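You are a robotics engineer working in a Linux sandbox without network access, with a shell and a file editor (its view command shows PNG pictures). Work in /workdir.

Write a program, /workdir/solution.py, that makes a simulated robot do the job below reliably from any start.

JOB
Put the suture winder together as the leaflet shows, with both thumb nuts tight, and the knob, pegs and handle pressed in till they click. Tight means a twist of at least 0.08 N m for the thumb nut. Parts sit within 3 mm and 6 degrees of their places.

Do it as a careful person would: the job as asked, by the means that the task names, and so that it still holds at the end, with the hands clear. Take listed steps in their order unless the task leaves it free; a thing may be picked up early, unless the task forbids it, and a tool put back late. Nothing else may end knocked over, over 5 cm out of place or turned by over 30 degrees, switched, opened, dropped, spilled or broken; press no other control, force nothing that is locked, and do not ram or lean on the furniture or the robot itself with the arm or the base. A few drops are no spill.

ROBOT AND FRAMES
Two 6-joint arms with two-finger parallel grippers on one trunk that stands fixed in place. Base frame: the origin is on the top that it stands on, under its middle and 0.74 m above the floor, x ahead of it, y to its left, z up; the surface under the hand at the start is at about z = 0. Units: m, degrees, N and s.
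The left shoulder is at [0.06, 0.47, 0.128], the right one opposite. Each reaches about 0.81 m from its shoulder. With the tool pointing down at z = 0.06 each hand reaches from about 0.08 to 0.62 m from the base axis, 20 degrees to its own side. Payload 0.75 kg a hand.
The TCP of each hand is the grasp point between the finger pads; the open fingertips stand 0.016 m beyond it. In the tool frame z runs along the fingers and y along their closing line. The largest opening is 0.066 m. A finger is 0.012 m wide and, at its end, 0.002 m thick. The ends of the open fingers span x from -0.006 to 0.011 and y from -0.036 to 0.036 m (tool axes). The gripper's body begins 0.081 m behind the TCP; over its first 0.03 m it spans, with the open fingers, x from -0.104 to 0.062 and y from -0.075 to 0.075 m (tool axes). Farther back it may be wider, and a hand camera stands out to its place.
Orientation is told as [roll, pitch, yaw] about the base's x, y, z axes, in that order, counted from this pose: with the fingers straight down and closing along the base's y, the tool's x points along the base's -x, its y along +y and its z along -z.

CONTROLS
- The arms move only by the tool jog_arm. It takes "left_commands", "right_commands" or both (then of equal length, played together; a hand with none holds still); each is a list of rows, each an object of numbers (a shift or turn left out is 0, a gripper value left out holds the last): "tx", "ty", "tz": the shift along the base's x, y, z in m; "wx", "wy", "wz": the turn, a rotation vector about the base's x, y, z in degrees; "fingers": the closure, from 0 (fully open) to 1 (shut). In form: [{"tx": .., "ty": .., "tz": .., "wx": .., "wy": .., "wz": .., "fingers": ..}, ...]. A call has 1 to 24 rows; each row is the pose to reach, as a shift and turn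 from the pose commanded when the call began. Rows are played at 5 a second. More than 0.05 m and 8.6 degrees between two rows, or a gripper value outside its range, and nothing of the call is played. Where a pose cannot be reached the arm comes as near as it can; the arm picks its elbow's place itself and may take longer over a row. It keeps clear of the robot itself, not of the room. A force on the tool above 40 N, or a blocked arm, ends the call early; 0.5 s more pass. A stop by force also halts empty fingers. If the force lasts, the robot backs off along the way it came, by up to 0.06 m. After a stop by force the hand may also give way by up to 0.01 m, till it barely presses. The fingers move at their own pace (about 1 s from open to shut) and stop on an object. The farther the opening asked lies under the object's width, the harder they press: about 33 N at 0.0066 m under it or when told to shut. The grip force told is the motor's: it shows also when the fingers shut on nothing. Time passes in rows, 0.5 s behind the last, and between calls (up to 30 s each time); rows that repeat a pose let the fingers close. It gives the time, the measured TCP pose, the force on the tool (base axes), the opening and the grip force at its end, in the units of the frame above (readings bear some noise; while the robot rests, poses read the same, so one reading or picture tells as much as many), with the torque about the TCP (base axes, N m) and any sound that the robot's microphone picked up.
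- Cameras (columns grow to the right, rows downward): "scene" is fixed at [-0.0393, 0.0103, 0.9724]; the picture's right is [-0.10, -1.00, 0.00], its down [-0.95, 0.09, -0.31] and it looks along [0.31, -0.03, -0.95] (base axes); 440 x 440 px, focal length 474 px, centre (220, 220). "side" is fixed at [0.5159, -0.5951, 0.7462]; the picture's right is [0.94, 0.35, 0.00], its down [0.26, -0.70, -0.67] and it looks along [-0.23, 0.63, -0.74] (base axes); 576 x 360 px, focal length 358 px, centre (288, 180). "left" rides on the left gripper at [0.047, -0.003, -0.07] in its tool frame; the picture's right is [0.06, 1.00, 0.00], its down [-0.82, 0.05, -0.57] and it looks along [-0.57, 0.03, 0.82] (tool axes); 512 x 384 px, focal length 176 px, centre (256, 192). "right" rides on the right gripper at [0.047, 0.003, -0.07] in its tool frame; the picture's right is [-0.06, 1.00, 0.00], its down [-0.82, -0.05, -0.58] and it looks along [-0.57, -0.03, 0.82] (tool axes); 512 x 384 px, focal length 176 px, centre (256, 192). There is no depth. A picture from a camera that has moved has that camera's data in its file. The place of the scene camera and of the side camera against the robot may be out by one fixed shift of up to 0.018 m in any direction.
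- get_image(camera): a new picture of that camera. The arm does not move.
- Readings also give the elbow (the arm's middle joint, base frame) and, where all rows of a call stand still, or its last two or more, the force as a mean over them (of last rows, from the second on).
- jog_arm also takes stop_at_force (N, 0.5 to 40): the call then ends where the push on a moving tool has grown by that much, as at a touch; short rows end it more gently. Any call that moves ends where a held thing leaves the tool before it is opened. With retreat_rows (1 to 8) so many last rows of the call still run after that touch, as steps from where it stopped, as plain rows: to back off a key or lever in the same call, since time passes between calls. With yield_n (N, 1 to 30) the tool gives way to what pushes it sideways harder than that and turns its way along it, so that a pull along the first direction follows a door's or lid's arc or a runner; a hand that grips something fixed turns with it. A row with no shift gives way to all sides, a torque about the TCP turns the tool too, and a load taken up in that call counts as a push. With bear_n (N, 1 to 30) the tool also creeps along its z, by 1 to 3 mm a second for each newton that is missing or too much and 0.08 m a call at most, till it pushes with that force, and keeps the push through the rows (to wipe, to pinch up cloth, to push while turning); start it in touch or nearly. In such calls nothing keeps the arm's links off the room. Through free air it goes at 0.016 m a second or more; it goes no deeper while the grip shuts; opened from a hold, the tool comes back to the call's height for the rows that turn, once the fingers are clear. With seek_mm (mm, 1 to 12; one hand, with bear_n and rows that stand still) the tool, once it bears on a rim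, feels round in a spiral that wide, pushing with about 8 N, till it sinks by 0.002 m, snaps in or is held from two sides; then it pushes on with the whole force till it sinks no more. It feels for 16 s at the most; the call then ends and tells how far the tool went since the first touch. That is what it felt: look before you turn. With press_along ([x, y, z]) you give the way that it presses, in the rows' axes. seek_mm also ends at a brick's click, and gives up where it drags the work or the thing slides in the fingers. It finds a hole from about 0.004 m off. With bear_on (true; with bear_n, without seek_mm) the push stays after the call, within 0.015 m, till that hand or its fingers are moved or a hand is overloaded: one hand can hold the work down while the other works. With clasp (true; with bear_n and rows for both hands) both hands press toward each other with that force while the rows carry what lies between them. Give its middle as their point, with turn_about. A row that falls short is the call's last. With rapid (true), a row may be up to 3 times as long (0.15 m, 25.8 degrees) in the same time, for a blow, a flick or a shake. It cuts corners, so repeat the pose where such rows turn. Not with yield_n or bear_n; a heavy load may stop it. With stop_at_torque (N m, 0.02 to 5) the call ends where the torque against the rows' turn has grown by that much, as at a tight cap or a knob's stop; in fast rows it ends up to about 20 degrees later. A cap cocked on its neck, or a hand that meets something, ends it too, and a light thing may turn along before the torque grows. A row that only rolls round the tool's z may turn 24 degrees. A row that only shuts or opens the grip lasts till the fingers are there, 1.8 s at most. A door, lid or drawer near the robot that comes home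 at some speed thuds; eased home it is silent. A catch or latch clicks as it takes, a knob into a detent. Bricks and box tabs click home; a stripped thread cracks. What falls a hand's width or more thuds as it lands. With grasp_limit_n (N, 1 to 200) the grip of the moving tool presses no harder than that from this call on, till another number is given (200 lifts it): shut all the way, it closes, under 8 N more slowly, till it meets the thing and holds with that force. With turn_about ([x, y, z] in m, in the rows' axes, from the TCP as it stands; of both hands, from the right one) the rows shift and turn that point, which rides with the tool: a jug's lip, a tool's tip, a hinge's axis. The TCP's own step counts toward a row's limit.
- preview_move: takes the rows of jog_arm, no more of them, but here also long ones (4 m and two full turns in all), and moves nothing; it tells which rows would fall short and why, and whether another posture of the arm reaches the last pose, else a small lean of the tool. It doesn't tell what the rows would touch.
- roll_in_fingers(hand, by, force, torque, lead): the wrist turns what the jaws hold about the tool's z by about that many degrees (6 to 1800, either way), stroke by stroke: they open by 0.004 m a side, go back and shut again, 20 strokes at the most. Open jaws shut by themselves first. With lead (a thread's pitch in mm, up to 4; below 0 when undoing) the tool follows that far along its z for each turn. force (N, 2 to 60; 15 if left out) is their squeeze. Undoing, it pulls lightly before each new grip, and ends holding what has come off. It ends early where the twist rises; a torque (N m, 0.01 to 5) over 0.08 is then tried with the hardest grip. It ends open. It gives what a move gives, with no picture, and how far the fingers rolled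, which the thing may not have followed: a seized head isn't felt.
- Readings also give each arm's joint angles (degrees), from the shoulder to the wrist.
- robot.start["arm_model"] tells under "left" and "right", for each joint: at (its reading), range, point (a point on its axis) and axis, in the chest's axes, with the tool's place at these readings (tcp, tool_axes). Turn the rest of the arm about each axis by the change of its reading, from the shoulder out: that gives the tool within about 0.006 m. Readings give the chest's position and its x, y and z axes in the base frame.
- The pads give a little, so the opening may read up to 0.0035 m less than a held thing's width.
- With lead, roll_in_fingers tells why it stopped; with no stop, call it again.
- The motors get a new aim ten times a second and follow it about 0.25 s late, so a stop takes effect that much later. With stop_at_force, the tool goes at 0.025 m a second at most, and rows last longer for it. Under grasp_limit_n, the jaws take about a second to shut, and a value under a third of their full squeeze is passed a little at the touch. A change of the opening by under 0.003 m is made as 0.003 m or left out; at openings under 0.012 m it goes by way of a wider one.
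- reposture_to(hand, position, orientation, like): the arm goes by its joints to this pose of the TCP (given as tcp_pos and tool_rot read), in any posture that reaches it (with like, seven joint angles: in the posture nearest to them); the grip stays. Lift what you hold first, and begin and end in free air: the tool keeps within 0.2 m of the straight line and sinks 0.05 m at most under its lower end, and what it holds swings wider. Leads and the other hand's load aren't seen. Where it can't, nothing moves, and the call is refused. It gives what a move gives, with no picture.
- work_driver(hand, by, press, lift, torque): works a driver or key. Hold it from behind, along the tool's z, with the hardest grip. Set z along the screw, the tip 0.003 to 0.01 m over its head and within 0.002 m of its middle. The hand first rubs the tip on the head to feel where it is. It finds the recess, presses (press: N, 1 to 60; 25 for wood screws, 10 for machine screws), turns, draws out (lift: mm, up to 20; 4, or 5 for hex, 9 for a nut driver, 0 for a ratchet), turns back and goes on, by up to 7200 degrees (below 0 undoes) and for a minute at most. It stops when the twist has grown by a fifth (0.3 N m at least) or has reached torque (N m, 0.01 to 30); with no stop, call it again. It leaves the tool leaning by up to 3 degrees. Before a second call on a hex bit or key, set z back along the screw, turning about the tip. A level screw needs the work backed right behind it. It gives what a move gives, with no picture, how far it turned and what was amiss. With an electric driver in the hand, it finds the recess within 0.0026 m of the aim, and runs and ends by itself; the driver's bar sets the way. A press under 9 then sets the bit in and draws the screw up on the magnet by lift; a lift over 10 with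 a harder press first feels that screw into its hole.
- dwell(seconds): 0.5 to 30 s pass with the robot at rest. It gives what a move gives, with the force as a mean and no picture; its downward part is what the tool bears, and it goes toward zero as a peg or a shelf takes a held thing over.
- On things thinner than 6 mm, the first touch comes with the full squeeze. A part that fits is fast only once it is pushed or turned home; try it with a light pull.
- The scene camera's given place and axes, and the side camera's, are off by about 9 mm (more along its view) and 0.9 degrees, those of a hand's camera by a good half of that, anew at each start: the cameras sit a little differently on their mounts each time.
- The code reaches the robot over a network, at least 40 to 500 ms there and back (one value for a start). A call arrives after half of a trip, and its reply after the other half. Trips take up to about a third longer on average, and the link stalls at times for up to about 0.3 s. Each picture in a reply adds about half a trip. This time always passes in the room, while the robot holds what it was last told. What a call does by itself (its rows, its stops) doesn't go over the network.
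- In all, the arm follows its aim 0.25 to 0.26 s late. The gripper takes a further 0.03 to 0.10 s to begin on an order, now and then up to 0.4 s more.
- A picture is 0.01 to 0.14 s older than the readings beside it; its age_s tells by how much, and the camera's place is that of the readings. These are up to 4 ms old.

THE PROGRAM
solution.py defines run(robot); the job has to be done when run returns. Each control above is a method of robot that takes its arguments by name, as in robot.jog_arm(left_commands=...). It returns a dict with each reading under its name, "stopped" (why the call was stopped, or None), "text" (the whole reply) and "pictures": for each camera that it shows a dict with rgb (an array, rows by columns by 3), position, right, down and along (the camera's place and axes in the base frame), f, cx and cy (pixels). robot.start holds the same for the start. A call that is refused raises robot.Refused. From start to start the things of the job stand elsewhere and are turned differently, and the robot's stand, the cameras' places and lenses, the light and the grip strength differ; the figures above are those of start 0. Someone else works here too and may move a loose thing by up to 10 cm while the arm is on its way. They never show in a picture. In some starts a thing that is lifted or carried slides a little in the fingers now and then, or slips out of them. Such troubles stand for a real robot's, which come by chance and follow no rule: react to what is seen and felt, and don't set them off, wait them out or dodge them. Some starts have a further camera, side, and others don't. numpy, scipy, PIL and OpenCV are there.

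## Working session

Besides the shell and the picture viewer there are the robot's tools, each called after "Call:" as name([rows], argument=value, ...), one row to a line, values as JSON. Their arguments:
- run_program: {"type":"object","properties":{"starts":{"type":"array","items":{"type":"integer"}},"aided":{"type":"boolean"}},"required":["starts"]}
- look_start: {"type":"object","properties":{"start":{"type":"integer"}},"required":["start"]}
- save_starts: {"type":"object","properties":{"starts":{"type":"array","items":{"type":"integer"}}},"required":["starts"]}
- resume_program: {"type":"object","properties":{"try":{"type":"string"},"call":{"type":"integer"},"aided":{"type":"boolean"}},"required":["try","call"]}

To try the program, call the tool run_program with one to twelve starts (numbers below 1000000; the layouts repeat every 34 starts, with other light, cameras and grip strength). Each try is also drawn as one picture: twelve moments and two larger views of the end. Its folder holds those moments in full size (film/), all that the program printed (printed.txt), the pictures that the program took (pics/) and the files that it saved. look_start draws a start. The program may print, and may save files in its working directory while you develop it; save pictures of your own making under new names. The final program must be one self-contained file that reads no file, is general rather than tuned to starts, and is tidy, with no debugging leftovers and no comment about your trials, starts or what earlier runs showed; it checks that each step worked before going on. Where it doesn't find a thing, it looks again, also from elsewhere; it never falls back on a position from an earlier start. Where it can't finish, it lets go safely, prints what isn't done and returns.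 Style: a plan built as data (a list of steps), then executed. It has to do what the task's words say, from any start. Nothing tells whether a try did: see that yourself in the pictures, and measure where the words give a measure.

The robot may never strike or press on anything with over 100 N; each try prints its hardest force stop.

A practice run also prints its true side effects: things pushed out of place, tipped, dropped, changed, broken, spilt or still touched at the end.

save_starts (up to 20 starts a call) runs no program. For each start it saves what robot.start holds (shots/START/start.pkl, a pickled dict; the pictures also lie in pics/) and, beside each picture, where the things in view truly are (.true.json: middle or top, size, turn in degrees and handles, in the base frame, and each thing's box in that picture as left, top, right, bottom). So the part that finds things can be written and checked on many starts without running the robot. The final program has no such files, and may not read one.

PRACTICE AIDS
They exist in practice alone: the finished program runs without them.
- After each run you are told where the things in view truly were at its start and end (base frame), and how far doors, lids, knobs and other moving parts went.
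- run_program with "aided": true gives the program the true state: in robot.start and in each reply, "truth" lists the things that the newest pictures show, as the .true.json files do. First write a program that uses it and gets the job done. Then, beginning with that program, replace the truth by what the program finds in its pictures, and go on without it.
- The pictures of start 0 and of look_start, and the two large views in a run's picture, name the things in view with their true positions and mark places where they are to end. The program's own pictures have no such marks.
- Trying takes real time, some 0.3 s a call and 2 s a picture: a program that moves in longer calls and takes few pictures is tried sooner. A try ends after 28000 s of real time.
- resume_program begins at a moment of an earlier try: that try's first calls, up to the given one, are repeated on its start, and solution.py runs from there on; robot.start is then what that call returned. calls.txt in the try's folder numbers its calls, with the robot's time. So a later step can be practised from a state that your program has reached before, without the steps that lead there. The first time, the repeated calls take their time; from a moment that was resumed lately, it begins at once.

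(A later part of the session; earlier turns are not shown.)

Call:
run_program(starts=[92,93,94,95,96,97,98,99,100,101,102,103])

```text
start 92: the program ran to its end; ended at 1136 s after 676 calls; force stops 0; side effects: none; picture: runs/061_start92/film.png
truly, at the start (base frame, m): winder base middle [0.322, 0.03, 0.04], turned -95.0 degrees; yellow line reel middle [0.404, 0.354, 0.055], turned -36.0 degrees; reel axle middle [0.31, 0.355, 0.022], turned -156.0 degrees; guide roller middle [0.187, 0.091, 0.01], turned 10.0 degrees; winding wheel middle [0.43, -0.292, 0.014], turned -98.0 degrees; crank wheel middle [0.09, -0.287, 0.014], turned -100.0 degrees; axle knob middle [0.33, 0.284, 0.022], turned -165.0 degrees; thumb nut middle [0.447, -0.019, 0.006], turned -122.0 degrees; thumb nut middle [0.124, 0.024, 0.006], turned 56.0 degrees; winding peg middle [0.283, -0.241, 0.038], turned -90.0 degrees; winding peg middle [0.282, -0.286, 0.038], turned -90.0 degrees; crank handle middle [0.251, -0.182, 0.008], turned 10.0 degrees; leaflet middle [0.582, 0.035, 0.133], turned -90.0 degrees; peg block middle [0.282, -0.286, 0.009], turned -90.0 degrees; spool rest middle [0.365, 0.344, 0.017], turned -75.0 degrees
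truly, at the end (base frame, m): winder base middle [0.322, 0.03, 0.04], turned -95.0 degrees; yellow line reel middle [0.353, 0.115, 0.061], turned 175.0 degrees; reel axle middle [0.355, 0.117, 0.066], turned 175.0 degrees; guide roller middle [0.272, 0.123, 0.062], turned -106.0 degrees; winding wheel middle [0.284, 0.003, 0.032], turned 86.0 degrees; crank wheel middle [0.325, -0.063, 0.032], turned -96.0 degrees; axle knob middle [0.352, 0.087, 0.066], turned -5.0 degrees; thumb nut middle [0.284, 0.003, 0.053], turned -83.0 degrees; thumb nut middle [0.325, -0.063, 0.053], turned 117.0 degrees; winding peg middle [0.286, 0.032, 0.052], turned 143.0 degrees; winding peg middle [0.282, -0.026, 0.052], turned -85.0 degrees; crank handle middle [0.323, -0.088, 0.043], turned -90.0 degrees; spool rest middle [0.365, 0.344, 0.017], turned -75.0 degrees; peg block middle [0.281, -0.289, 0.009], turned -90.0 degrees
calls 676 shots 147 real 775 cpu 92

start 93: the program ran to its end; ended at 979 s after 586 calls; force stops 0; side effects: none; picture: runs/061_start93/film.png
truly, at the start (base frame, m): winder base middle [0.232, 0.014, 0.04], turned 91.0 degrees; yellow line reel middle [0.46, 0.266, 0.055], turned -57.0 degrees; reel axle middle [0.373, 0.3, 0.022], turned -177.0 degrees; guide roller middle [0.297, 0.394, 0.01], turned -11.0 degrees; winding wheel middle [0.547, -0.25, 0.014], turned -15.0 degrees; crank wheel middle [0.382, -0.418, 0.014], turned 68.0 degrees; axle knob middle [0.368, 0.226, 0.022], turned 174.0 degrees; thumb nut middle [0.357, 0.031, 0.006], turned 155.0 degrees; thumb nut middle [0.451, -0.063, 0.006], turned 143.0 degrees; winding peg middle [0.381, -0.164, 0.038], turned -74.0 degrees; winding peg middle [0.393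, -0.207, 0.038], turned -74.0 degrees; crank handle middle [0.244, -0.305, 0.008], turned -100.0 degrees; spool rest middle [0.421, 0.27, 0.017], turned -96.0 degrees; peg block middle [0.393, -0.207, 0.009], turned -74.0 degrees; leaflet middle [0.632, 0.034, 0.133], turned -90.0 degrees
truly, at the end (base frame, m): winder base middle [0.232, 0.014, 0.04], turned 91.0 degrees; yellow line reel middle [0.209, -0.073, 0.061], turned 1.0 degrees; reel axle middle [0.208, -0.075, 0.066], turned 1.0 degrees; guide roller middle [0.291, -0.073, 0.062], turned 90.0 degrees; winding wheel middle [0.267, 0.045, 0.032], turned 90.0 degrees; crank wheel middle [0.219, 0.106, 0.032], turned 90.0 degrees; axle knob middle [0.208, -0.045, 0.066], turned 1.0 degrees; thumb nut middle [0.219, 0.107, 0.053], turned -117.0 degrees; thumb nut middle [0.267, 0.045, 0.053], turned 159.0 degrees; winding peg middle [0.267, 0.017, 0.052], turned -105.0 degrees; winding peg middle [0.266, 0.074, 0.052], turned -107.0 degrees; crank handle middle [0.219, 0.131, 0.043], turned -102.0 degrees; spool rest middle [0.421, 0.27, 0.017], turned -96.0 degrees; peg block middle [0.395, -0.206, 0.009], turned -74.0 degrees
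calls 586 shots 133 real 704 cpu 78

start 94: the program ran to its end; ended at 1213 s after 738 calls; force stops 0; side effects: none; picture: runs/061_start94/film.png
truly, at the start (base frame, m): winder base middle [0.412, -0.048, 0.04], turned 86.0 degrees; yellow line reel middle [0.422, 0.292, 0.055], turned -86.0 degrees; reel axle middle [0.363, 0.365, 0.022], turned 154.0 degrees; guide roller middle [0.235, -0.052, 0.01], turned -63.0 degrees; winding wheel middle [0.235, -0.202, 0.014], turned 154.0 degrees; crank wheel middle [0.442, -0.479, 0.014], turned 33.0 degrees; axle knob middle [0.321, 0.303, 0.022], turned 145.0 degrees; thumb nut middle [0.429, -0.251, 0.006], turned -91.0 degrees; thumb nut middle [0.551, -0.266, 0.006], turned -145.0 degrees; winding peg middle [0.339, -0.244, 0.038], turned -73.0 degrees; winding peg middle [0.353, -0.287, 0.038], turned -73.0 degrees; crank handle middle [0.174, -0.035, 0.008], turned -53.0 degrees; peg block middle [0.353, -0.287, 0.009], turned -73.0 degrees; spool rest middle [0.389, 0.315, 0.017], turned -125.0 degrees; leaflet middle [0.632, -0.015, 0.133], turned -90.0 degrees
truly, at the end (base frame, m): winder base middle [0.412, -0.048, 0.04], turned 86.0 degrees; yellow line reel middle [0.382, -0.133, 0.061], turned -4.0 degrees; reel axle middle [0.38, -0.135, 0.066], turned -4.0 degrees; guide roller middle [0.464, -0.14, 0.062], turned 123.0 degrees; winding wheel middle [0.449, -0.021, 0.032], turned -93.0 degrees; crank wheel middle [0.407, 0.045, 0.032], turned 87.0 degrees; axle knob middle [0.383, -0.106, 0.066], turned -4.0 degrees; thumb nut middle [0.406, 0.045, 0.053], turned -163.0 degrees; thumb nut middle [0.449, -0.02, 0.053], turned 177.0 degrees; winding peg middle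 [0.45, 0.009, 0.053], turned -149.0 degrees; winding peg middle [0.447, -0.049, 0.052], turned -111.0 degrees; crank handle middle [0.408, 0.07, 0.043], turned 90.0 degrees; peg block middle [0.353, -0.288, 0.009], turned -73.0 degrees; spool rest middle [0.39, 0.315, 0.017], turned -125.0 degrees
calls 738 shots 130 real 753 cpu 60

start 95: the program ran to its end; ended at 982 s after 574 calls; force stops 0; side effects: none; picture: runs/061_start95/film.png
truly, at the start (base frame, m): winder base middle [0.358, -0.015, 0.04], turned -90.0 degrees; yellow line reel middle [0.423, 0.269, 0.055], turned -80.0 degrees; reel axle middle [0.357, 0.335, 0.022], turned 160.0 degrees; guide roller middle [0.165, 0.218, 0.01], turned -25.0 degrees; winding wheel middle [0.556, -0.252, 0.014], turned -68.0 degrees; crank wheel middle [0.509, -0.459, 0.014], turned -126.0 degrees; axle knob middle [0.322, 0.27, 0.022], turned 151.0 degrees; thumb nut middle [0.21, 0.082, 0.006], turned 91.0 degrees; thumb nut middle [0.274, -0.358, 0.006], turned -72.0 degrees; winding peg middle [0.223, -0.187, 0.038], turned -88.0 degrees; crank handle middle [0.414, -0.211, 0.008], turned 133.0 degrees; spool rest middle [0.388, 0.289, 0.017], turned -119.0 degrees; leaflet middle [0.625, 0.032, 0.133], turned -92.0 degrees; peg block middle [0.224, -0.232, 0.009], turned -88.0 degrees
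truly, at the end (base frame, m): winder base middle [0.358, -0.015, 0.04], turned -90.0 degrees; yellow line reel middle [0.384, 0.071, 0.061], turned 0.0 degrees; reel axle middle [0.383, 0.073, 0.066], turned 0.0 degrees; guide roller middle [0.3, 0.073, 0.062], turned 55.0 degrees; winding wheel middle [0.323, -0.045, 0.032], turned 89.0 degrees; crank wheel middle [0.37, -0.107, 0.032], turned -90.0 degrees; axle knob middle [0.383, 0.044, 0.066], turned 180.0 degrees; thumb nut middle [0.37, -0.107, 0.053], turned -45.0 degrees; thumb nut middle [0.323, -0.045, 0.053], turned -22.0 degrees; winding peg middle [0.323, -0.074, 0.052], turned -52.0 degrees; winding peg middle [0.323, -0.016, 0.053], turned -104.0 degrees; crank handle middle [0.37, -0.132, 0.043], turned -81.0 degrees; spool rest middle [0.388, 0.289, 0.017], turned -119.0 degrees; peg block middle [0.223, -0.233, 0.009], turned -88.0 degrees
Mishap with the first nut: the first nut isn't where it was seen.
calls 574 shots 133 real 666 cpu 86

start 96: the program ran to its end; ended at 957 s after 575 calls; force stops 0; side effects: none; picture: runs/061_start96/film.png
truly, at the start (base frame, m): winder base middle [0.377, 0.001, 0.04], turned -87.0 degrees; yellow line reel middle [0.434, 0.263, 0.055], turned -50.0 degrees; reel axle middle [0.343, 0.286, 0.022], turned -170.0 degrees; guide roller middle [0.271, 0.186, 0.01], turned -5.0 degrees; winding wheel middle [0.179, -0.088, 0.014], turned -22.0 degrees; crank wheel middle [0.619, -0.274, 0.014], turned 96.0 degrees; axle knob middle [0.346, 0.212, 0.022], turned -179.0 degrees; thumb nut middle [0.274, -0.247, 0.006], turned -117.0 degrees; thumb nut middle [0.307, -0.186, 0.006], turned -49.0 degrees; winding peg middle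 [0.363, -0.25, 0.038], turned -96.0 degrees; winding peg middle [0.358, -0.294, 0.038], turned -96.0 degrees; crank handle middle [0.229, -0.28, 0.008], turned 19.0 degrees; spool rest middle [0.394, 0.262, 0.017], turned -89.0 degrees; peg block middle [0.358, -0.294, 0.009], turned -96.0 degrees; leaflet middle [0.61, -0.003, 0.133], turned -89.0 degrees
truly, at the end (base frame, m): winder base middle [0.377, 0.001, 0.04], turned -87.0 degrees; yellow line reel middle [0.398, 0.089, 0.061], turned 4.0 degrees; reel axle middle [0.397, 0.091, 0.066], turned 3.0 degrees; guide roller middle [0.315, 0.085, 0.062], turned 88.0 degrees; winding wheel middle [0.344, -0.031, 0.032], turned -88.0 degrees; crank wheel middle [0.395, -0.09, 0.032], turned -86.0 degrees; axle knob middle [0.399, 0.061, 0.066], turned -177.0 degrees; thumb nut middle [0.395, -0.091, 0.053], turned 123.0 degrees; thumb nut middle [0.344, -0.031, 0.053], turned 120.0 degrees; winding peg middle [0.343, -0.002, 0.052], turned -19.0 degrees; winding peg middle [0.345, -0.061, 0.052], turned 97.0 degrees; crank handle middle [0.396, -0.115, 0.043], turned -61.0 degrees; peg block middle [0.358, -0.295, 0.009], turned -96.0 degrees; spool rest middle [0.394, 0.262, 0.017], turned -89.0 degrees
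calls 575 shots 127 real 691 cpu 59

start 97: the program ran to its end; ended at 1076 s after 631 calls; force stops 0; side effects: none; picture: runs/061_start97/film.png
truly, at the start (base frame, m): winder base middle [0.271, -0.034, 0.04], turned 100.0 degrees; yellow line reel middle [0.436, 0.278, 0.055], turned -79.0 degrees; reel axle middle [0.368, 0.342, 0.022], turned 161.0 degrees; guide roller middle [0.176, 0.276, 0.01], turned -39.0 degrees; winding wheel middle [0.453, -0.187, 0.014], turned 144.0 degrees; crank wheel middle [0.503, -0.427, 0.014], turned -52.0 degrees; axle knob middle [0.335, 0.276, 0.022], turned 152.0 degrees; thumb nut middle [0.409, -0.38, 0.006], turned -67.0 degrees; thumb nut middle [0.376, -0.283, 0.006], turned 52.0 degrees; winding peg middle [0.298, -0.284, 0.038], turned -86.0 degrees; winding peg middle [0.301, -0.329, 0.038], turned -86.0 degrees; crank handle middle [0.21, -0.309, 0.008], turned -123.0 degrees; leaflet middle [0.632, -0.038, 0.133], turned -90.0 degrees; spool rest middle [0.401, 0.296, 0.017], turned -118.0 degrees; peg block middle [0.301, -0.329, 0.009], turned -86.0 degrees
truly, at the end (base frame, m): winder base middle [0.271, -0.034, 0.04], turned 100.0 degrees; yellow line reel middle [0.262, -0.124, 0.061], turned 10.0 degrees; reel axle middle [0.262, -0.126, 0.066], turned 10.0 degrees; guide roller middle [0.344, -0.111, 0.062], turned 114.0 degrees; winding wheel middle [0.3, 0.001, 0.032], turned -80.0 degrees; crank wheel middle [0.243, 0.055, 0.032], turned 99.0 degrees; axle knob middle [0.257, -0.097, 0.066], turned 10.0 degrees; thumb nut middle [0.243, 0.055, 0.053], turned 141.0 degrees; thumb nut middle [0.3, 0.001, 0.053], turned -33.0 degrees; winding peg middle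 [0.295, 0.029, 0.052], turned 169.0 degrees; winding peg middle [0.305, -0.027, 0.052], turned 129.0 degrees; crank handle middle [0.239, 0.079, 0.043], turned -86.0 degrees; peg block middle [0.301, -0.331, 0.009], turned -86.0 degrees; spool rest middle [0.401, 0.296, 0.017], turned -118.0 degrees
calls 631 shots 133 real 714 cpu 75

start 98: the program ran to its end; ended at 1151 s after 575 calls; force stops 0; side effects: none; picture: runs/061_start98/film.png
truly, at the start (base frame, m): winder base middle [0.41, -0.027, 0.04], turned -93.0 degrees; yellow line reel middle [0.383, 0.281, 0.055], turned -81.0 degrees; reel axle middle [0.318, 0.348, 0.022], turned 159.0 degrees; guide roller middle [0.255, 0.154, 0.01], turned 98.0 degrees; winding wheel middle [0.138, -0.088, 0.014], turned -30.0 degrees; crank wheel middle [0.08, -0.272, 0.014], turned -9.0 degrees; axle knob middle [0.282, 0.282, 0.022], turned 150.0 degrees; thumb nut middle [0.231, 0.062, 0.006], turned 139.0 degrees; thumb nut middle [0.33, -0.228, 0.006], turned 54.0 degrees; winding peg middle [0.41, -0.224, 0.038], turned -104.0 degrees; winding peg middle [0.399, -0.267, 0.038], turned -104.0 degrees; crank handle middle [0.235, -0.283, 0.008], turned 159.0 degrees; peg block middle [0.399, -0.267, 0.009], turned -104.0 degrees; spool rest middle [0.348, 0.301, 0.017], turned -120.0 degrees; leaflet middle [0.635, -0.002, 0.133], turned -90.0 degrees
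truly, at the end (base frame, m): winder base middle [0.41, -0.027, 0.04], turned -93.0 degrees; yellow line reel middle [0.44, 0.058, 0.061], turned -3.0 degrees; reel axle middle [0.439, 0.059, 0.066], turned -3.0 degrees; guide roller middle [0.357, 0.063, 0.062], turned -6.0 degrees; winding wheel middle [0.373, -0.055, 0.032], turned -95.0 degrees; crank wheel middle [0.417, -0.121, 0.032], turned -95.0 degrees; axle knob middle [0.437, 0.03, 0.066], turned -3.0 degrees; thumb nut middle [0.417, -0.12, 0.053], turned -61.0 degrees; thumb nut middle [0.373, -0.056, 0.053], turned -33.0 degrees; winding peg middle [0.371, -0.084, 0.053], turned 9.0 degrees; winding peg middle [0.375, -0.027, 0.052], turned -79.0 degrees; crank handle middle [0.415, -0.146, 0.043], turned -68.0 degrees; spool rest middle [0.348, 0.3, 0.017], turned -120.0 degrees; peg block middle [0.399, -0.27, 0.009], turned -103.0 degrees
calls 575 shots 127 real 705 cpu 59

start 99: the program ran to its end; ended at 1082 s after 593 calls; force stops 0; side effects: none; picture: runs/061_start99/film.png
truly, at the start (base frame, m): winder base middle [0.244, 0.061, 0.04], turned -179.0 degrees; yellow line reel middle [0.412, 0.287, 0.055], turned -45.0 degrees; reel axle middle [0.32, 0.303, 0.022], turned -165.0 degrees; guide roller middle [0.123, 0.193, 0.01], turned 172.0 degrees; winding wheel middle [0.114, -0.192, 0.014], turned -99.0 degrees; crank wheel middle [0.569, -0.337, 0.014], turned -89.0 degrees; axle knob middle [0.329, 0.229, 0.022], turned -174.0 degrees; thumb nut middle [0.228, -0.433, 0.006], turned -74.0 degrees; thumb nut middle [0.229, -0.283, 0.006], turned 141.0 degrees; winding peg middle [0.347, -0.208, 0.038], turned -73.0 degrees; winding peg middle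 [0.36, -0.251, 0.038], turned -73.0 degrees; crank handle middle [0.239, -0.198, 0.008], turned -76.0 degrees; leaflet middle [0.602, -0.027, 0.133], turned -86.0 degrees; peg block middle [0.36, -0.251, 0.009], turned -73.0 degrees; spool rest middle [0.372, 0.283, 0.017], turned -84.0 degrees
truly, at the end (base frame, m): winder base middle [0.244, 0.061, 0.04], turned -179.0 degrees; yellow line reel middle [0.332, 0.036, 0.061], turned -89.0 degrees; reel axle middle [0.333, 0.037, 0.066], turned -90.0 degrees; guide roller middle [0.331, 0.119, 0.062], turned -59.0 degrees; winding wheel middle [0.213, 0.095, 0.032], turned 1.0 degrees; crank wheel middle [0.152, 0.048, 0.032], turned 179.0 degrees; axle knob middle [0.304, 0.036, 0.066], turned -90.0 degrees; thumb nut middle [0.151, 0.048, 0.053], turned -123.0 degrees; thumb nut middle [0.213, 0.095, 0.053], turned -6.0 degrees; winding peg middle [0.243, 0.095, 0.052], turned 94.0 degrees; winding peg middle [0.184, 0.094, 0.052], turned 173.0 degrees; crank handle middle [0.127, 0.049, 0.043], turned -17.0 degrees; spool rest middle [0.373, 0.284, 0.017], turned -84.0 degrees; peg block middle [0.359, -0.251, 0.009], turned -73.0 degrees
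calls 593 shots 123 real 720 cpu 65

start 100: the program ran to its end; ended at 1179 s after 662 calls; force stops 0; side effects: none; picture: runs/061_start100/film.png
truly, at the start (base frame, m): winder base middle [0.358, -0.002, 0.04], turned -94.0 degrees; yellow line reel middle [0.428, 0.259, 0.055], turned -61.0 degrees; reel axle middle [0.344, 0.3, 0.022], turned 179.0 degrees; guide roller middle [0.254, 0.196, 0.01], turned 73.0 degrees; winding wheel middle [0.16, -0.045, 0.014], turned 66.0 degrees; crank wheel middle [0.194, -0.243, 0.014], turned -167.0 degrees; axle knob middle [0.332, 0.226, 0.022], turned 170.0 degrees; thumb nut middle [0.493, -0.181, 0.006], turned -133.0 degrees; thumb nut middle [0.481, -0.275, 0.006], turned 7.0 degrees; winding peg middle [0.302, -0.23, 0.038], turned -104.0 degrees; winding peg middle [0.291, -0.274, 0.038], turned -104.0 degrees; crank handle middle [0.494, -0.446, 0.008], turned 146.0 degrees; spool rest middle [0.388, 0.266, 0.017], turned -100.0 degrees; peg block middle [0.291, -0.274, 0.009], turned -104.0 degrees; leaflet middle [0.632, -0.015, 0.133], turned -90.0 degrees
truly, at the end (base frame, m): winder base middle [0.358, -0.002, 0.04], turned -94.0 degrees; yellow line reel middle [0.391, 0.082, 0.061], turned -4.0 degrees; reel axle middle [0.39, 0.085, 0.066], turned -4.0 degrees; guide roller middle [0.307, 0.089, 0.062], turned -49.0 degrees; winding wheel middle [0.321, -0.03, 0.032], turned -95.0 degrees; crank wheel middle [0.364, -0.095, 0.032], turned -93.0 degrees; axle knob middle [0.388, 0.055, 0.066], turned 176.0 degrees; thumb nut middle [0.321, -0.03, 0.053], turned 33.0 degrees; thumb nut middle [0.363, -0.095, 0.053], turned -5.0 degrees; winding peg middle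 [0.323, -0.001, 0.053], turned -44.0 degrees; winding peg middle [0.319, -0.059, 0.052], turned -84.0 degrees; crank handle middle [0.362, -0.12, 0.043], turned -66.0 degrees; peg block middle [0.288, -0.275, 0.009], turned -105.0 degrees; spool rest middle [0.389, 0.266, 0.017], turned -100.0 degrees
calls 662 shots 160 real 757 cpu 65

start 101: the program ran to its end; ended at 965 s after 575 calls; force stops 0; side effects: none; picture: runs/061_start101/film.png
truly, at the start (base frame, m): winder base middle [0.374, -0.018, 0.04], turned -75.0 degrees; yellow line reel middle [0.415, 0.301, 0.055], turned -34.0 degrees; reel axle middle [0.321, 0.299, 0.022], turned -154.0 degrees; guide roller middle [0.117, 0.009, 0.01], turned 109.0 degrees; winding wheel middle [0.43, -0.243, 0.014], turned -90.0 degrees; crank wheel middle [0.423, -0.342, 0.014], turned -98.0 degrees; axle knob middle [0.345, 0.228, 0.022], turned -163.0 degrees; thumb nut middle [0.501, -0.305, 0.006], turned 166.0 degrees; thumb nut middle [0.15, -0.139, 0.006], turned -7.0 degrees; winding peg middle [0.293, -0.273, 0.038], turned -77.0 degrees; winding peg middle [0.303, -0.317, 0.038], turned -77.0 degrees; crank handle middle [0.559, -0.341, 0.008], turned 20.0 degrees; peg block middle [0.303, -0.317, 0.009], turned -77.0 degrees; spool rest middle [0.377, 0.289, 0.017], turned -73.0 degrees; leaflet middle [0.63, -0.053, 0.133], turned -89.0 degrees
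truly, at the end (base frame, m): winder base middle [0.374, -0.018, 0.04], turned -75.0 degrees; yellow line reel middle [0.377, 0.072, 0.061], turned 15.0 degrees; reel axle middle [0.375, 0.074, 0.066], turned 15.0 degrees; guide roller middle [0.295, 0.052, 0.062], turned -103.0 degrees; winding wheel middle [0.348, -0.057, 0.032], turned 105.0 degrees; crank wheel middle [0.41, -0.104, 0.032], turned -75.0 degrees; axle knob middle [0.383, 0.045, 0.066], turned 15.0 degrees; thumb nut middle [0.348, -0.056, 0.053], turned 7.0 degrees; thumb nut middle [0.41, -0.104, 0.053], turned 153.0 degrees; winding peg middle [0.341, -0.028, 0.052], turned 171.0 degrees; winding peg middle [0.356, -0.085, 0.052], turned -57.0 degrees; crank handle middle [0.416, -0.129, 0.043], turned -83.0 degrees; peg block middle [0.301, -0.319, 0.009], turned -77.0 degrees; spool rest middle [0.377, 0.289, 0.017], turned -73.0 degrees
calls 575 shots 126 real 663 cpu 58

start 102: the program ran to its end; ended at 1010 s after 577 calls; force stops 0; side effects: none; picture: runs/061_start102/film.png
truly, at the start (base frame, m): winder base middle [0.284, 0.02, 0.04], turned -157.0 degrees; yellow line reel middle [0.413, 0.284, 0.055], turned -42.0 degrees; reel axle middle [0.32, 0.295, 0.022], turned -162.0 degrees; guide roller middle [0.21, 0.256, 0.01], turned 73.0 degrees; winding wheel middle [0.402, -0.301, 0.014], turned -75.0 degrees; crank wheel middle [0.21, -0.365, 0.014], turned -91.0 degrees; axle knob middle [0.333, 0.221, 0.022], turned -171.0 degrees; thumb nut middle [0.139, -0.276, 0.006], turned 112.0 degrees; thumb nut middle [0.406, -0.205, 0.006], turned 65.0 degrees; winding peg middle [0.307, -0.191, 0.038], turned -93.0 degrees; winding peg middle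 [0.304, -0.236, 0.038], turned -93.0 degrees; crank handle middle [0.226, -0.227, 0.008], turned 171.0 degrees; peg block middle [0.304, -0.236, 0.009], turned -93.0 degrees; leaflet middle [0.631, -0.013, 0.133], turned -90.0 degrees; spool rest middle [0.374, 0.277, 0.017], turned -81.0 degrees
truly, at the end (base frame, m): winder base middle [0.284, 0.02, 0.04], turned -157.0 degrees; yellow line reel middle [0.374, 0.03, 0.061], turned -67.0 degrees; reel axle middle [0.375, 0.032, 0.066], turned -67.0 degrees; guide roller middle [0.342, 0.107, 0.062], turned 47.0 degrees; winding wheel middle [0.242, 0.04, 0.032], turned 24.0 degrees; crank wheel middle [0.204, -0.027, 0.032], turned -155.0 degrees; axle knob middle [0.348, 0.02, 0.066], turned -67.0 degrees; thumb nut middle [0.204, -0.028, 0.053], turned -31.0 degrees; thumb nut middle [0.243, 0.04, 0.053], turned 150.0 degrees; winding peg middle [0.269, 0.052, 0.052], turned -20.0 degrees; winding peg middle [0.216, 0.028, 0.052], turned 7.0 degrees; crank handle middle [0.181, -0.038, 0.043], turned -139.0 degrees; spool rest middle [0.374, 0.278, 0.017], turned -81.0 degrees; peg block middle [0.302, -0.238, 0.009], turned -93.0 degrees
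calls 577 shots 126 real 646 cpu 54

start 103: the program ran to its end; ended at 1126 s after 587 calls; force stops 0; side effects: none; picture: runs/061_start103/film.png
truly, at the start (base frame, m): winder base middle [0.351, 0.006, 0.04], turned -98.0 degrees; yellow line reel middle [0.41, 0.369, 0.055], turned -49.0 degrees; reel axle middle [0.319, 0.392, 0.022], turned -169.0 degrees; guide roller middle [0.217, 0.171, 0.01], turned 59.0 degrees; winding wheel middle [0.122, 0.062, 0.014], turned 81.0 degrees; crank wheel middle [0.046, -0.157, 0.014], turned -132.0 degrees; axle knob middle [0.323, 0.317, 0.022], turned -178.0 degrees; thumb nut middle [0.175, -0.241, 0.006], turned -93.0 degrees; thumb nut middle [0.328, -0.405, 0.006], turned -163.0 degrees; winding peg middle [0.346, -0.204, 0.038], turned -107.0 degrees; winding peg middle [0.334, -0.247, 0.038], turned -107.0 degrees; crank handle middle [0.156, -0.147, 0.008], turned -154.0 degrees; spool rest middle [0.37, 0.368, 0.017], turned -88.0 degrees; peg block middle [0.333, -0.247, 0.009], turned -107.0 degrees; leaflet middle [0.583, 0.008, 0.133], turned -91.0 degrees
truly, at the end (base frame, m): winder base middle [0.351, 0.006, 0.04], turned -98.0 degrees; yellow line reel middle [0.387, 0.09, 0.061], turned 172.0 degrees; reel axle middle [0.388, 0.092, 0.066], turned 172.0 degrees; guide roller middle [0.306, 0.101, 0.062], turned 122.0 degrees; winding wheel middle [0.312, -0.018, 0.032], turned -97.0 degrees; crank wheel middle [0.351, -0.086, 0.032], turned -98.0 degrees; axle knob middle [0.384, 0.062, 0.066], turned -8.0 degrees; thumb nut middle [0.351, -0.087, 0.053], turned -66.0 degrees; thumb nut middle [0.313, -0.018, 0.053], turned -26.0 degrees; winding peg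 middle [0.316, 0.011, 0.052], turned -41.0 degrees; winding peg middle [0.309, -0.047, 0.053], turned -99.0 degrees; crank handle middle [0.347, -0.111, 0.043], turned -70.0 degrees; spool rest middle [0.368, 0.368, 0.017], turned -88.0 degrees; peg block middle [0.334, -0.247, 0.009], turned -107.0 degrees
calls 587 shots 135 real 745 cpu 83
```

```bash
cd /workdir; for s in 92 93 94 95 96 97 98 99 100 101 102 103; do f=runs/061_start$s/dev.txt; echo "$s done $(grep -c '^Done' $f) giving $(grep -c Giving $f) | askew $(grep askew $f | awk '{printf "%s ",$2}')| calls $(grep '^==' $f | sed 's/.*call \([0-9]*\).*/\1/' | awk 'NR>1{printf "%d ",$1-p}{p=$1}')| firm $(grep -B1 'stroke.*True' $f | grep firm | awk '{printf "%s ",$2}') pecks $(grep -c peck $f) seek $(grep -c seek $f)"; done
```

```text
92 done 15 giving 0 | askew 3.5 0.5 -0.0 | calls 34 33 58 32 36 46 22 86 25 71 54 36 49 27 | firm 0.19 0.2  pecks 5 seek 1
93 done 15 giving 0 | askew 4.0 2.0 0.0 | calls 36 53 40 34 33 28 21 56 22 56 50 31 34 26 | firm 0.2 0.14  pecks 4 seek 0
94 done 15 giving 0 | askew 0.5 1.0 | calls 54 58 38 28 32 30 22 205 25 66 38 34 32 9 | firm 0.18 0.28  pecks 3 seek 0
95 done 15 giving 0 | askew -0.5 0.52 | calls 39 32 57 27 34 29 32 55 26 54 52 33 31 7 | firm 0.17 0.19  pecks 3 seek 0
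96 done 15 giving 0 | askew -1.01 0.52 | calls 33 35 62 26 30 30 23 62 22 56 36 53 33 9 | firm 0.23 0.19  pecks 4 seek 0
97 done 15 giving 0 | askew -0.5 0.0 | calls 61 54 41 34 34 36 25 58 31 74 36 36 34 10 | firm 0.16 0.21  pecks 3 seek 1
98 done 15 giving 0 | askew -1.0 -1.48 | calls 38 33 57 30 30 28 23 64 28 69 35 31 35 9 | firm 0.18 0.16  pecks 3 seek 1
99 done 15 giving 0 | askew -0.51 0.96 | calls 42 35 38 34 30 36 25 67 23 74 36 39 38 8 | firm 0.31 0.31  pecks 3 seek 1
100 done 15 giving 0 | askew -1.5 5.0 4.5 2.0 | calls 31 34 58 31 37 30 22 55 24 61 105 32 34 9 | firm 0.21 0.22  pecks 12 seek 2
101 done 15 giving 0 | askew 0.5 0.5 | calls 32 33 59 40 33 32 22 56 22 69 34 34 34 10 | firm 0.23 0.16  pecks 3 seek 0
102 done 15 giving 0 | askew 0.5 -3.01 1.5 | calls 36 33 37 26 32 33 21 71 21 68 34 36 35 9 | firm 0.16 0.2  pecks 3 seek 0
103 done 15 giving 0 | askew -3.51 1.0 1.0 | calls 34 36 59 28 35 35 23 64 22 59 32 34 33 27 | firm 0.19 0.14  pecks 3 seek 2
```

```bash
cd /workdir && sed -n '/== tighten first/,/Done: tighten the first/p' runs/061_start94/dev.txt | cut -c1-110 | awk 'NR<9||NR>70'; sed -n '/== mount handle/,/Done: mount the handle/p' runs/061_start100/dev.txt | grep -v "feed" | cut -c1-130 | head -70
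```

```text
== tighten first nut call 317 shot 83 t 545 real 400
   screwing right -48.0 16.0 7.89
   gauge True 6.43 None
   true []
   gauge True 6.64 None
   true []
   closed 20.7 33.4
   stroke 6.47 False
   firm 0.18 0.84 [ 9.4 10.9  3. ] 20.7
   stroke 1.05 True
Done: tighten the first nut.
== mount handle call 439 shot 94 t 815 real 552
   holes 0.0
find handle 1 [(2.04,[499,-445,8])]
  twins [1.74, 1.27]
   plan 2.39 right 
   reach 0.98 []
   ends [0.98 0.98] 0.81
   reach 0.98 []
   ends [0.98 0.98] 0.84
   closed 14.6 27.3
   in hand 0.95 [ 0.75 -0.2  -0.13  0.1   0.18 -0.18] []
   peck [0. 0. 0.] [0. 0. 0.]
   in hand 0.8 [0.73 0.06 0.02 0.01 0.02 0.17] ['base']
   in hand 0.88 [ 0.52  0.18  0.26 -0.06 -0.2   0.42] ['base']
   peck [-1.  -0.5  0. ] [-0.41 -0.16  0.  ]
   in hand ((0.78), (0.82)) [ 0.59  0.31  0.18 -0.11  0.22  0.71] ['base', 'rest']
   in hand 0.88 [ 0.54  0.31  0.16 -0.1   0.46  0.67] ['base', 'rest']
   peck [-0.5 -1.5  0. ] [-0.84 -0.51  0.  ]
   in hand 0.98 [ 0.45  0.35  0.41 -0.12 -0.6   0.72] ['base']
   in hand 0.92 [ 0.34  0.28  0.52 -0.1  -0.79  0.59] ['base']
   peck [-2.  0.  0.] [-0.96 -0.49  0.  ]
   in hand 0.94 [ 0.43  0.23  0.43 -0.07 -1.17  0.47] ['base']
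   in hand 0.88 [ 0.36  0.27  0.55 -0.09 -1.18  0.56] ['base']
   peck [-2.  -0.5  0. ] [-1.03 -1.11  0.  ]
   in hand 0.88 [ 0.1   0.26  0.68 -0.11 -1.49  0.64] ['base']
   in hand 0.95 [ 0.24  0.22  0.65 -0.08 -1.54  0.51] ['base']
   peck [ 2.  -1.5  0. ] [-0.91 -0.95  0.  ]
   in hand 0.89 [ 0.3   0.19  0.6  -0.08 -1.58  0.52] ['base', 'rest']
   in hand 0.88 [ 0.12  0.28  0.83 -0.1  -1.52  0.63] ['base']
   peck [0.5 2.5 0. ] [-0.72 -0.91  0.  ]
   in hand 0.92 [ 0.11  0.26  0.73 -0.1  -1.31  0.61] ['base', 'rest']
   in hand ((0.75), (0.78)) [ 0.15  0.31  0.76 -0.11 -1.2   0.7 ] ['base']
   peck [3.  0.5 0. ] [-0.87 -0.82  0.  ]
   in hand 0.88 [ 0.41  0.34  0.37 -0.12 -0.19  0.76] ['base']
   in hand 0.88 [ 0.66  0.28 -0.01 -0.08  0.26  0.6 ] ['base', 'rest']
   peck [-1. -3.  0.] [-0.92 -0.82  0.  ]
   in hand ((0.74), (0.74)) [ 0.36  0.31  0.46 -0.1  -1.    0.65] ['base']
   in hand 0.88 [ 0.37  0.23  0.49 -0.07 -1.    0.49] ['base']
   peck [-0.5  2.5  0. ] [-0.97 -1.01  0.  ]
   in hand 0.95 [ 0.26  0.2   0.48 -0.06 -1.22  0.47] ['base']
   in hand 0.83 [ 0.19  0.23  0.67 -0.07 -1.21  0.51] ['base']
   press 4 2 [8] short -0.6 off 2.9 F [ 0. -1.  8.] op 14.6 
   press 8 2 [13] short -1.1 off 3.1 F [ 3.  0. 12.] op 14.6 
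   press 12 3 [14] short -1.7 off 2.7 F [ 1.  2. 14.] op 14.6 
   in hand ((0.55), (0.69)) [ 0.32  0.48 -0.02 -0.03 -1.63  0.26] ['base']
   square up 12.75
   shifted block ((0.64), (0.89)) [ 1.49 -0.34  1.05 -0.05 -1.27 -0.12]
   seated? [0.   4.51] 1.61
Done: mount the handle.
```

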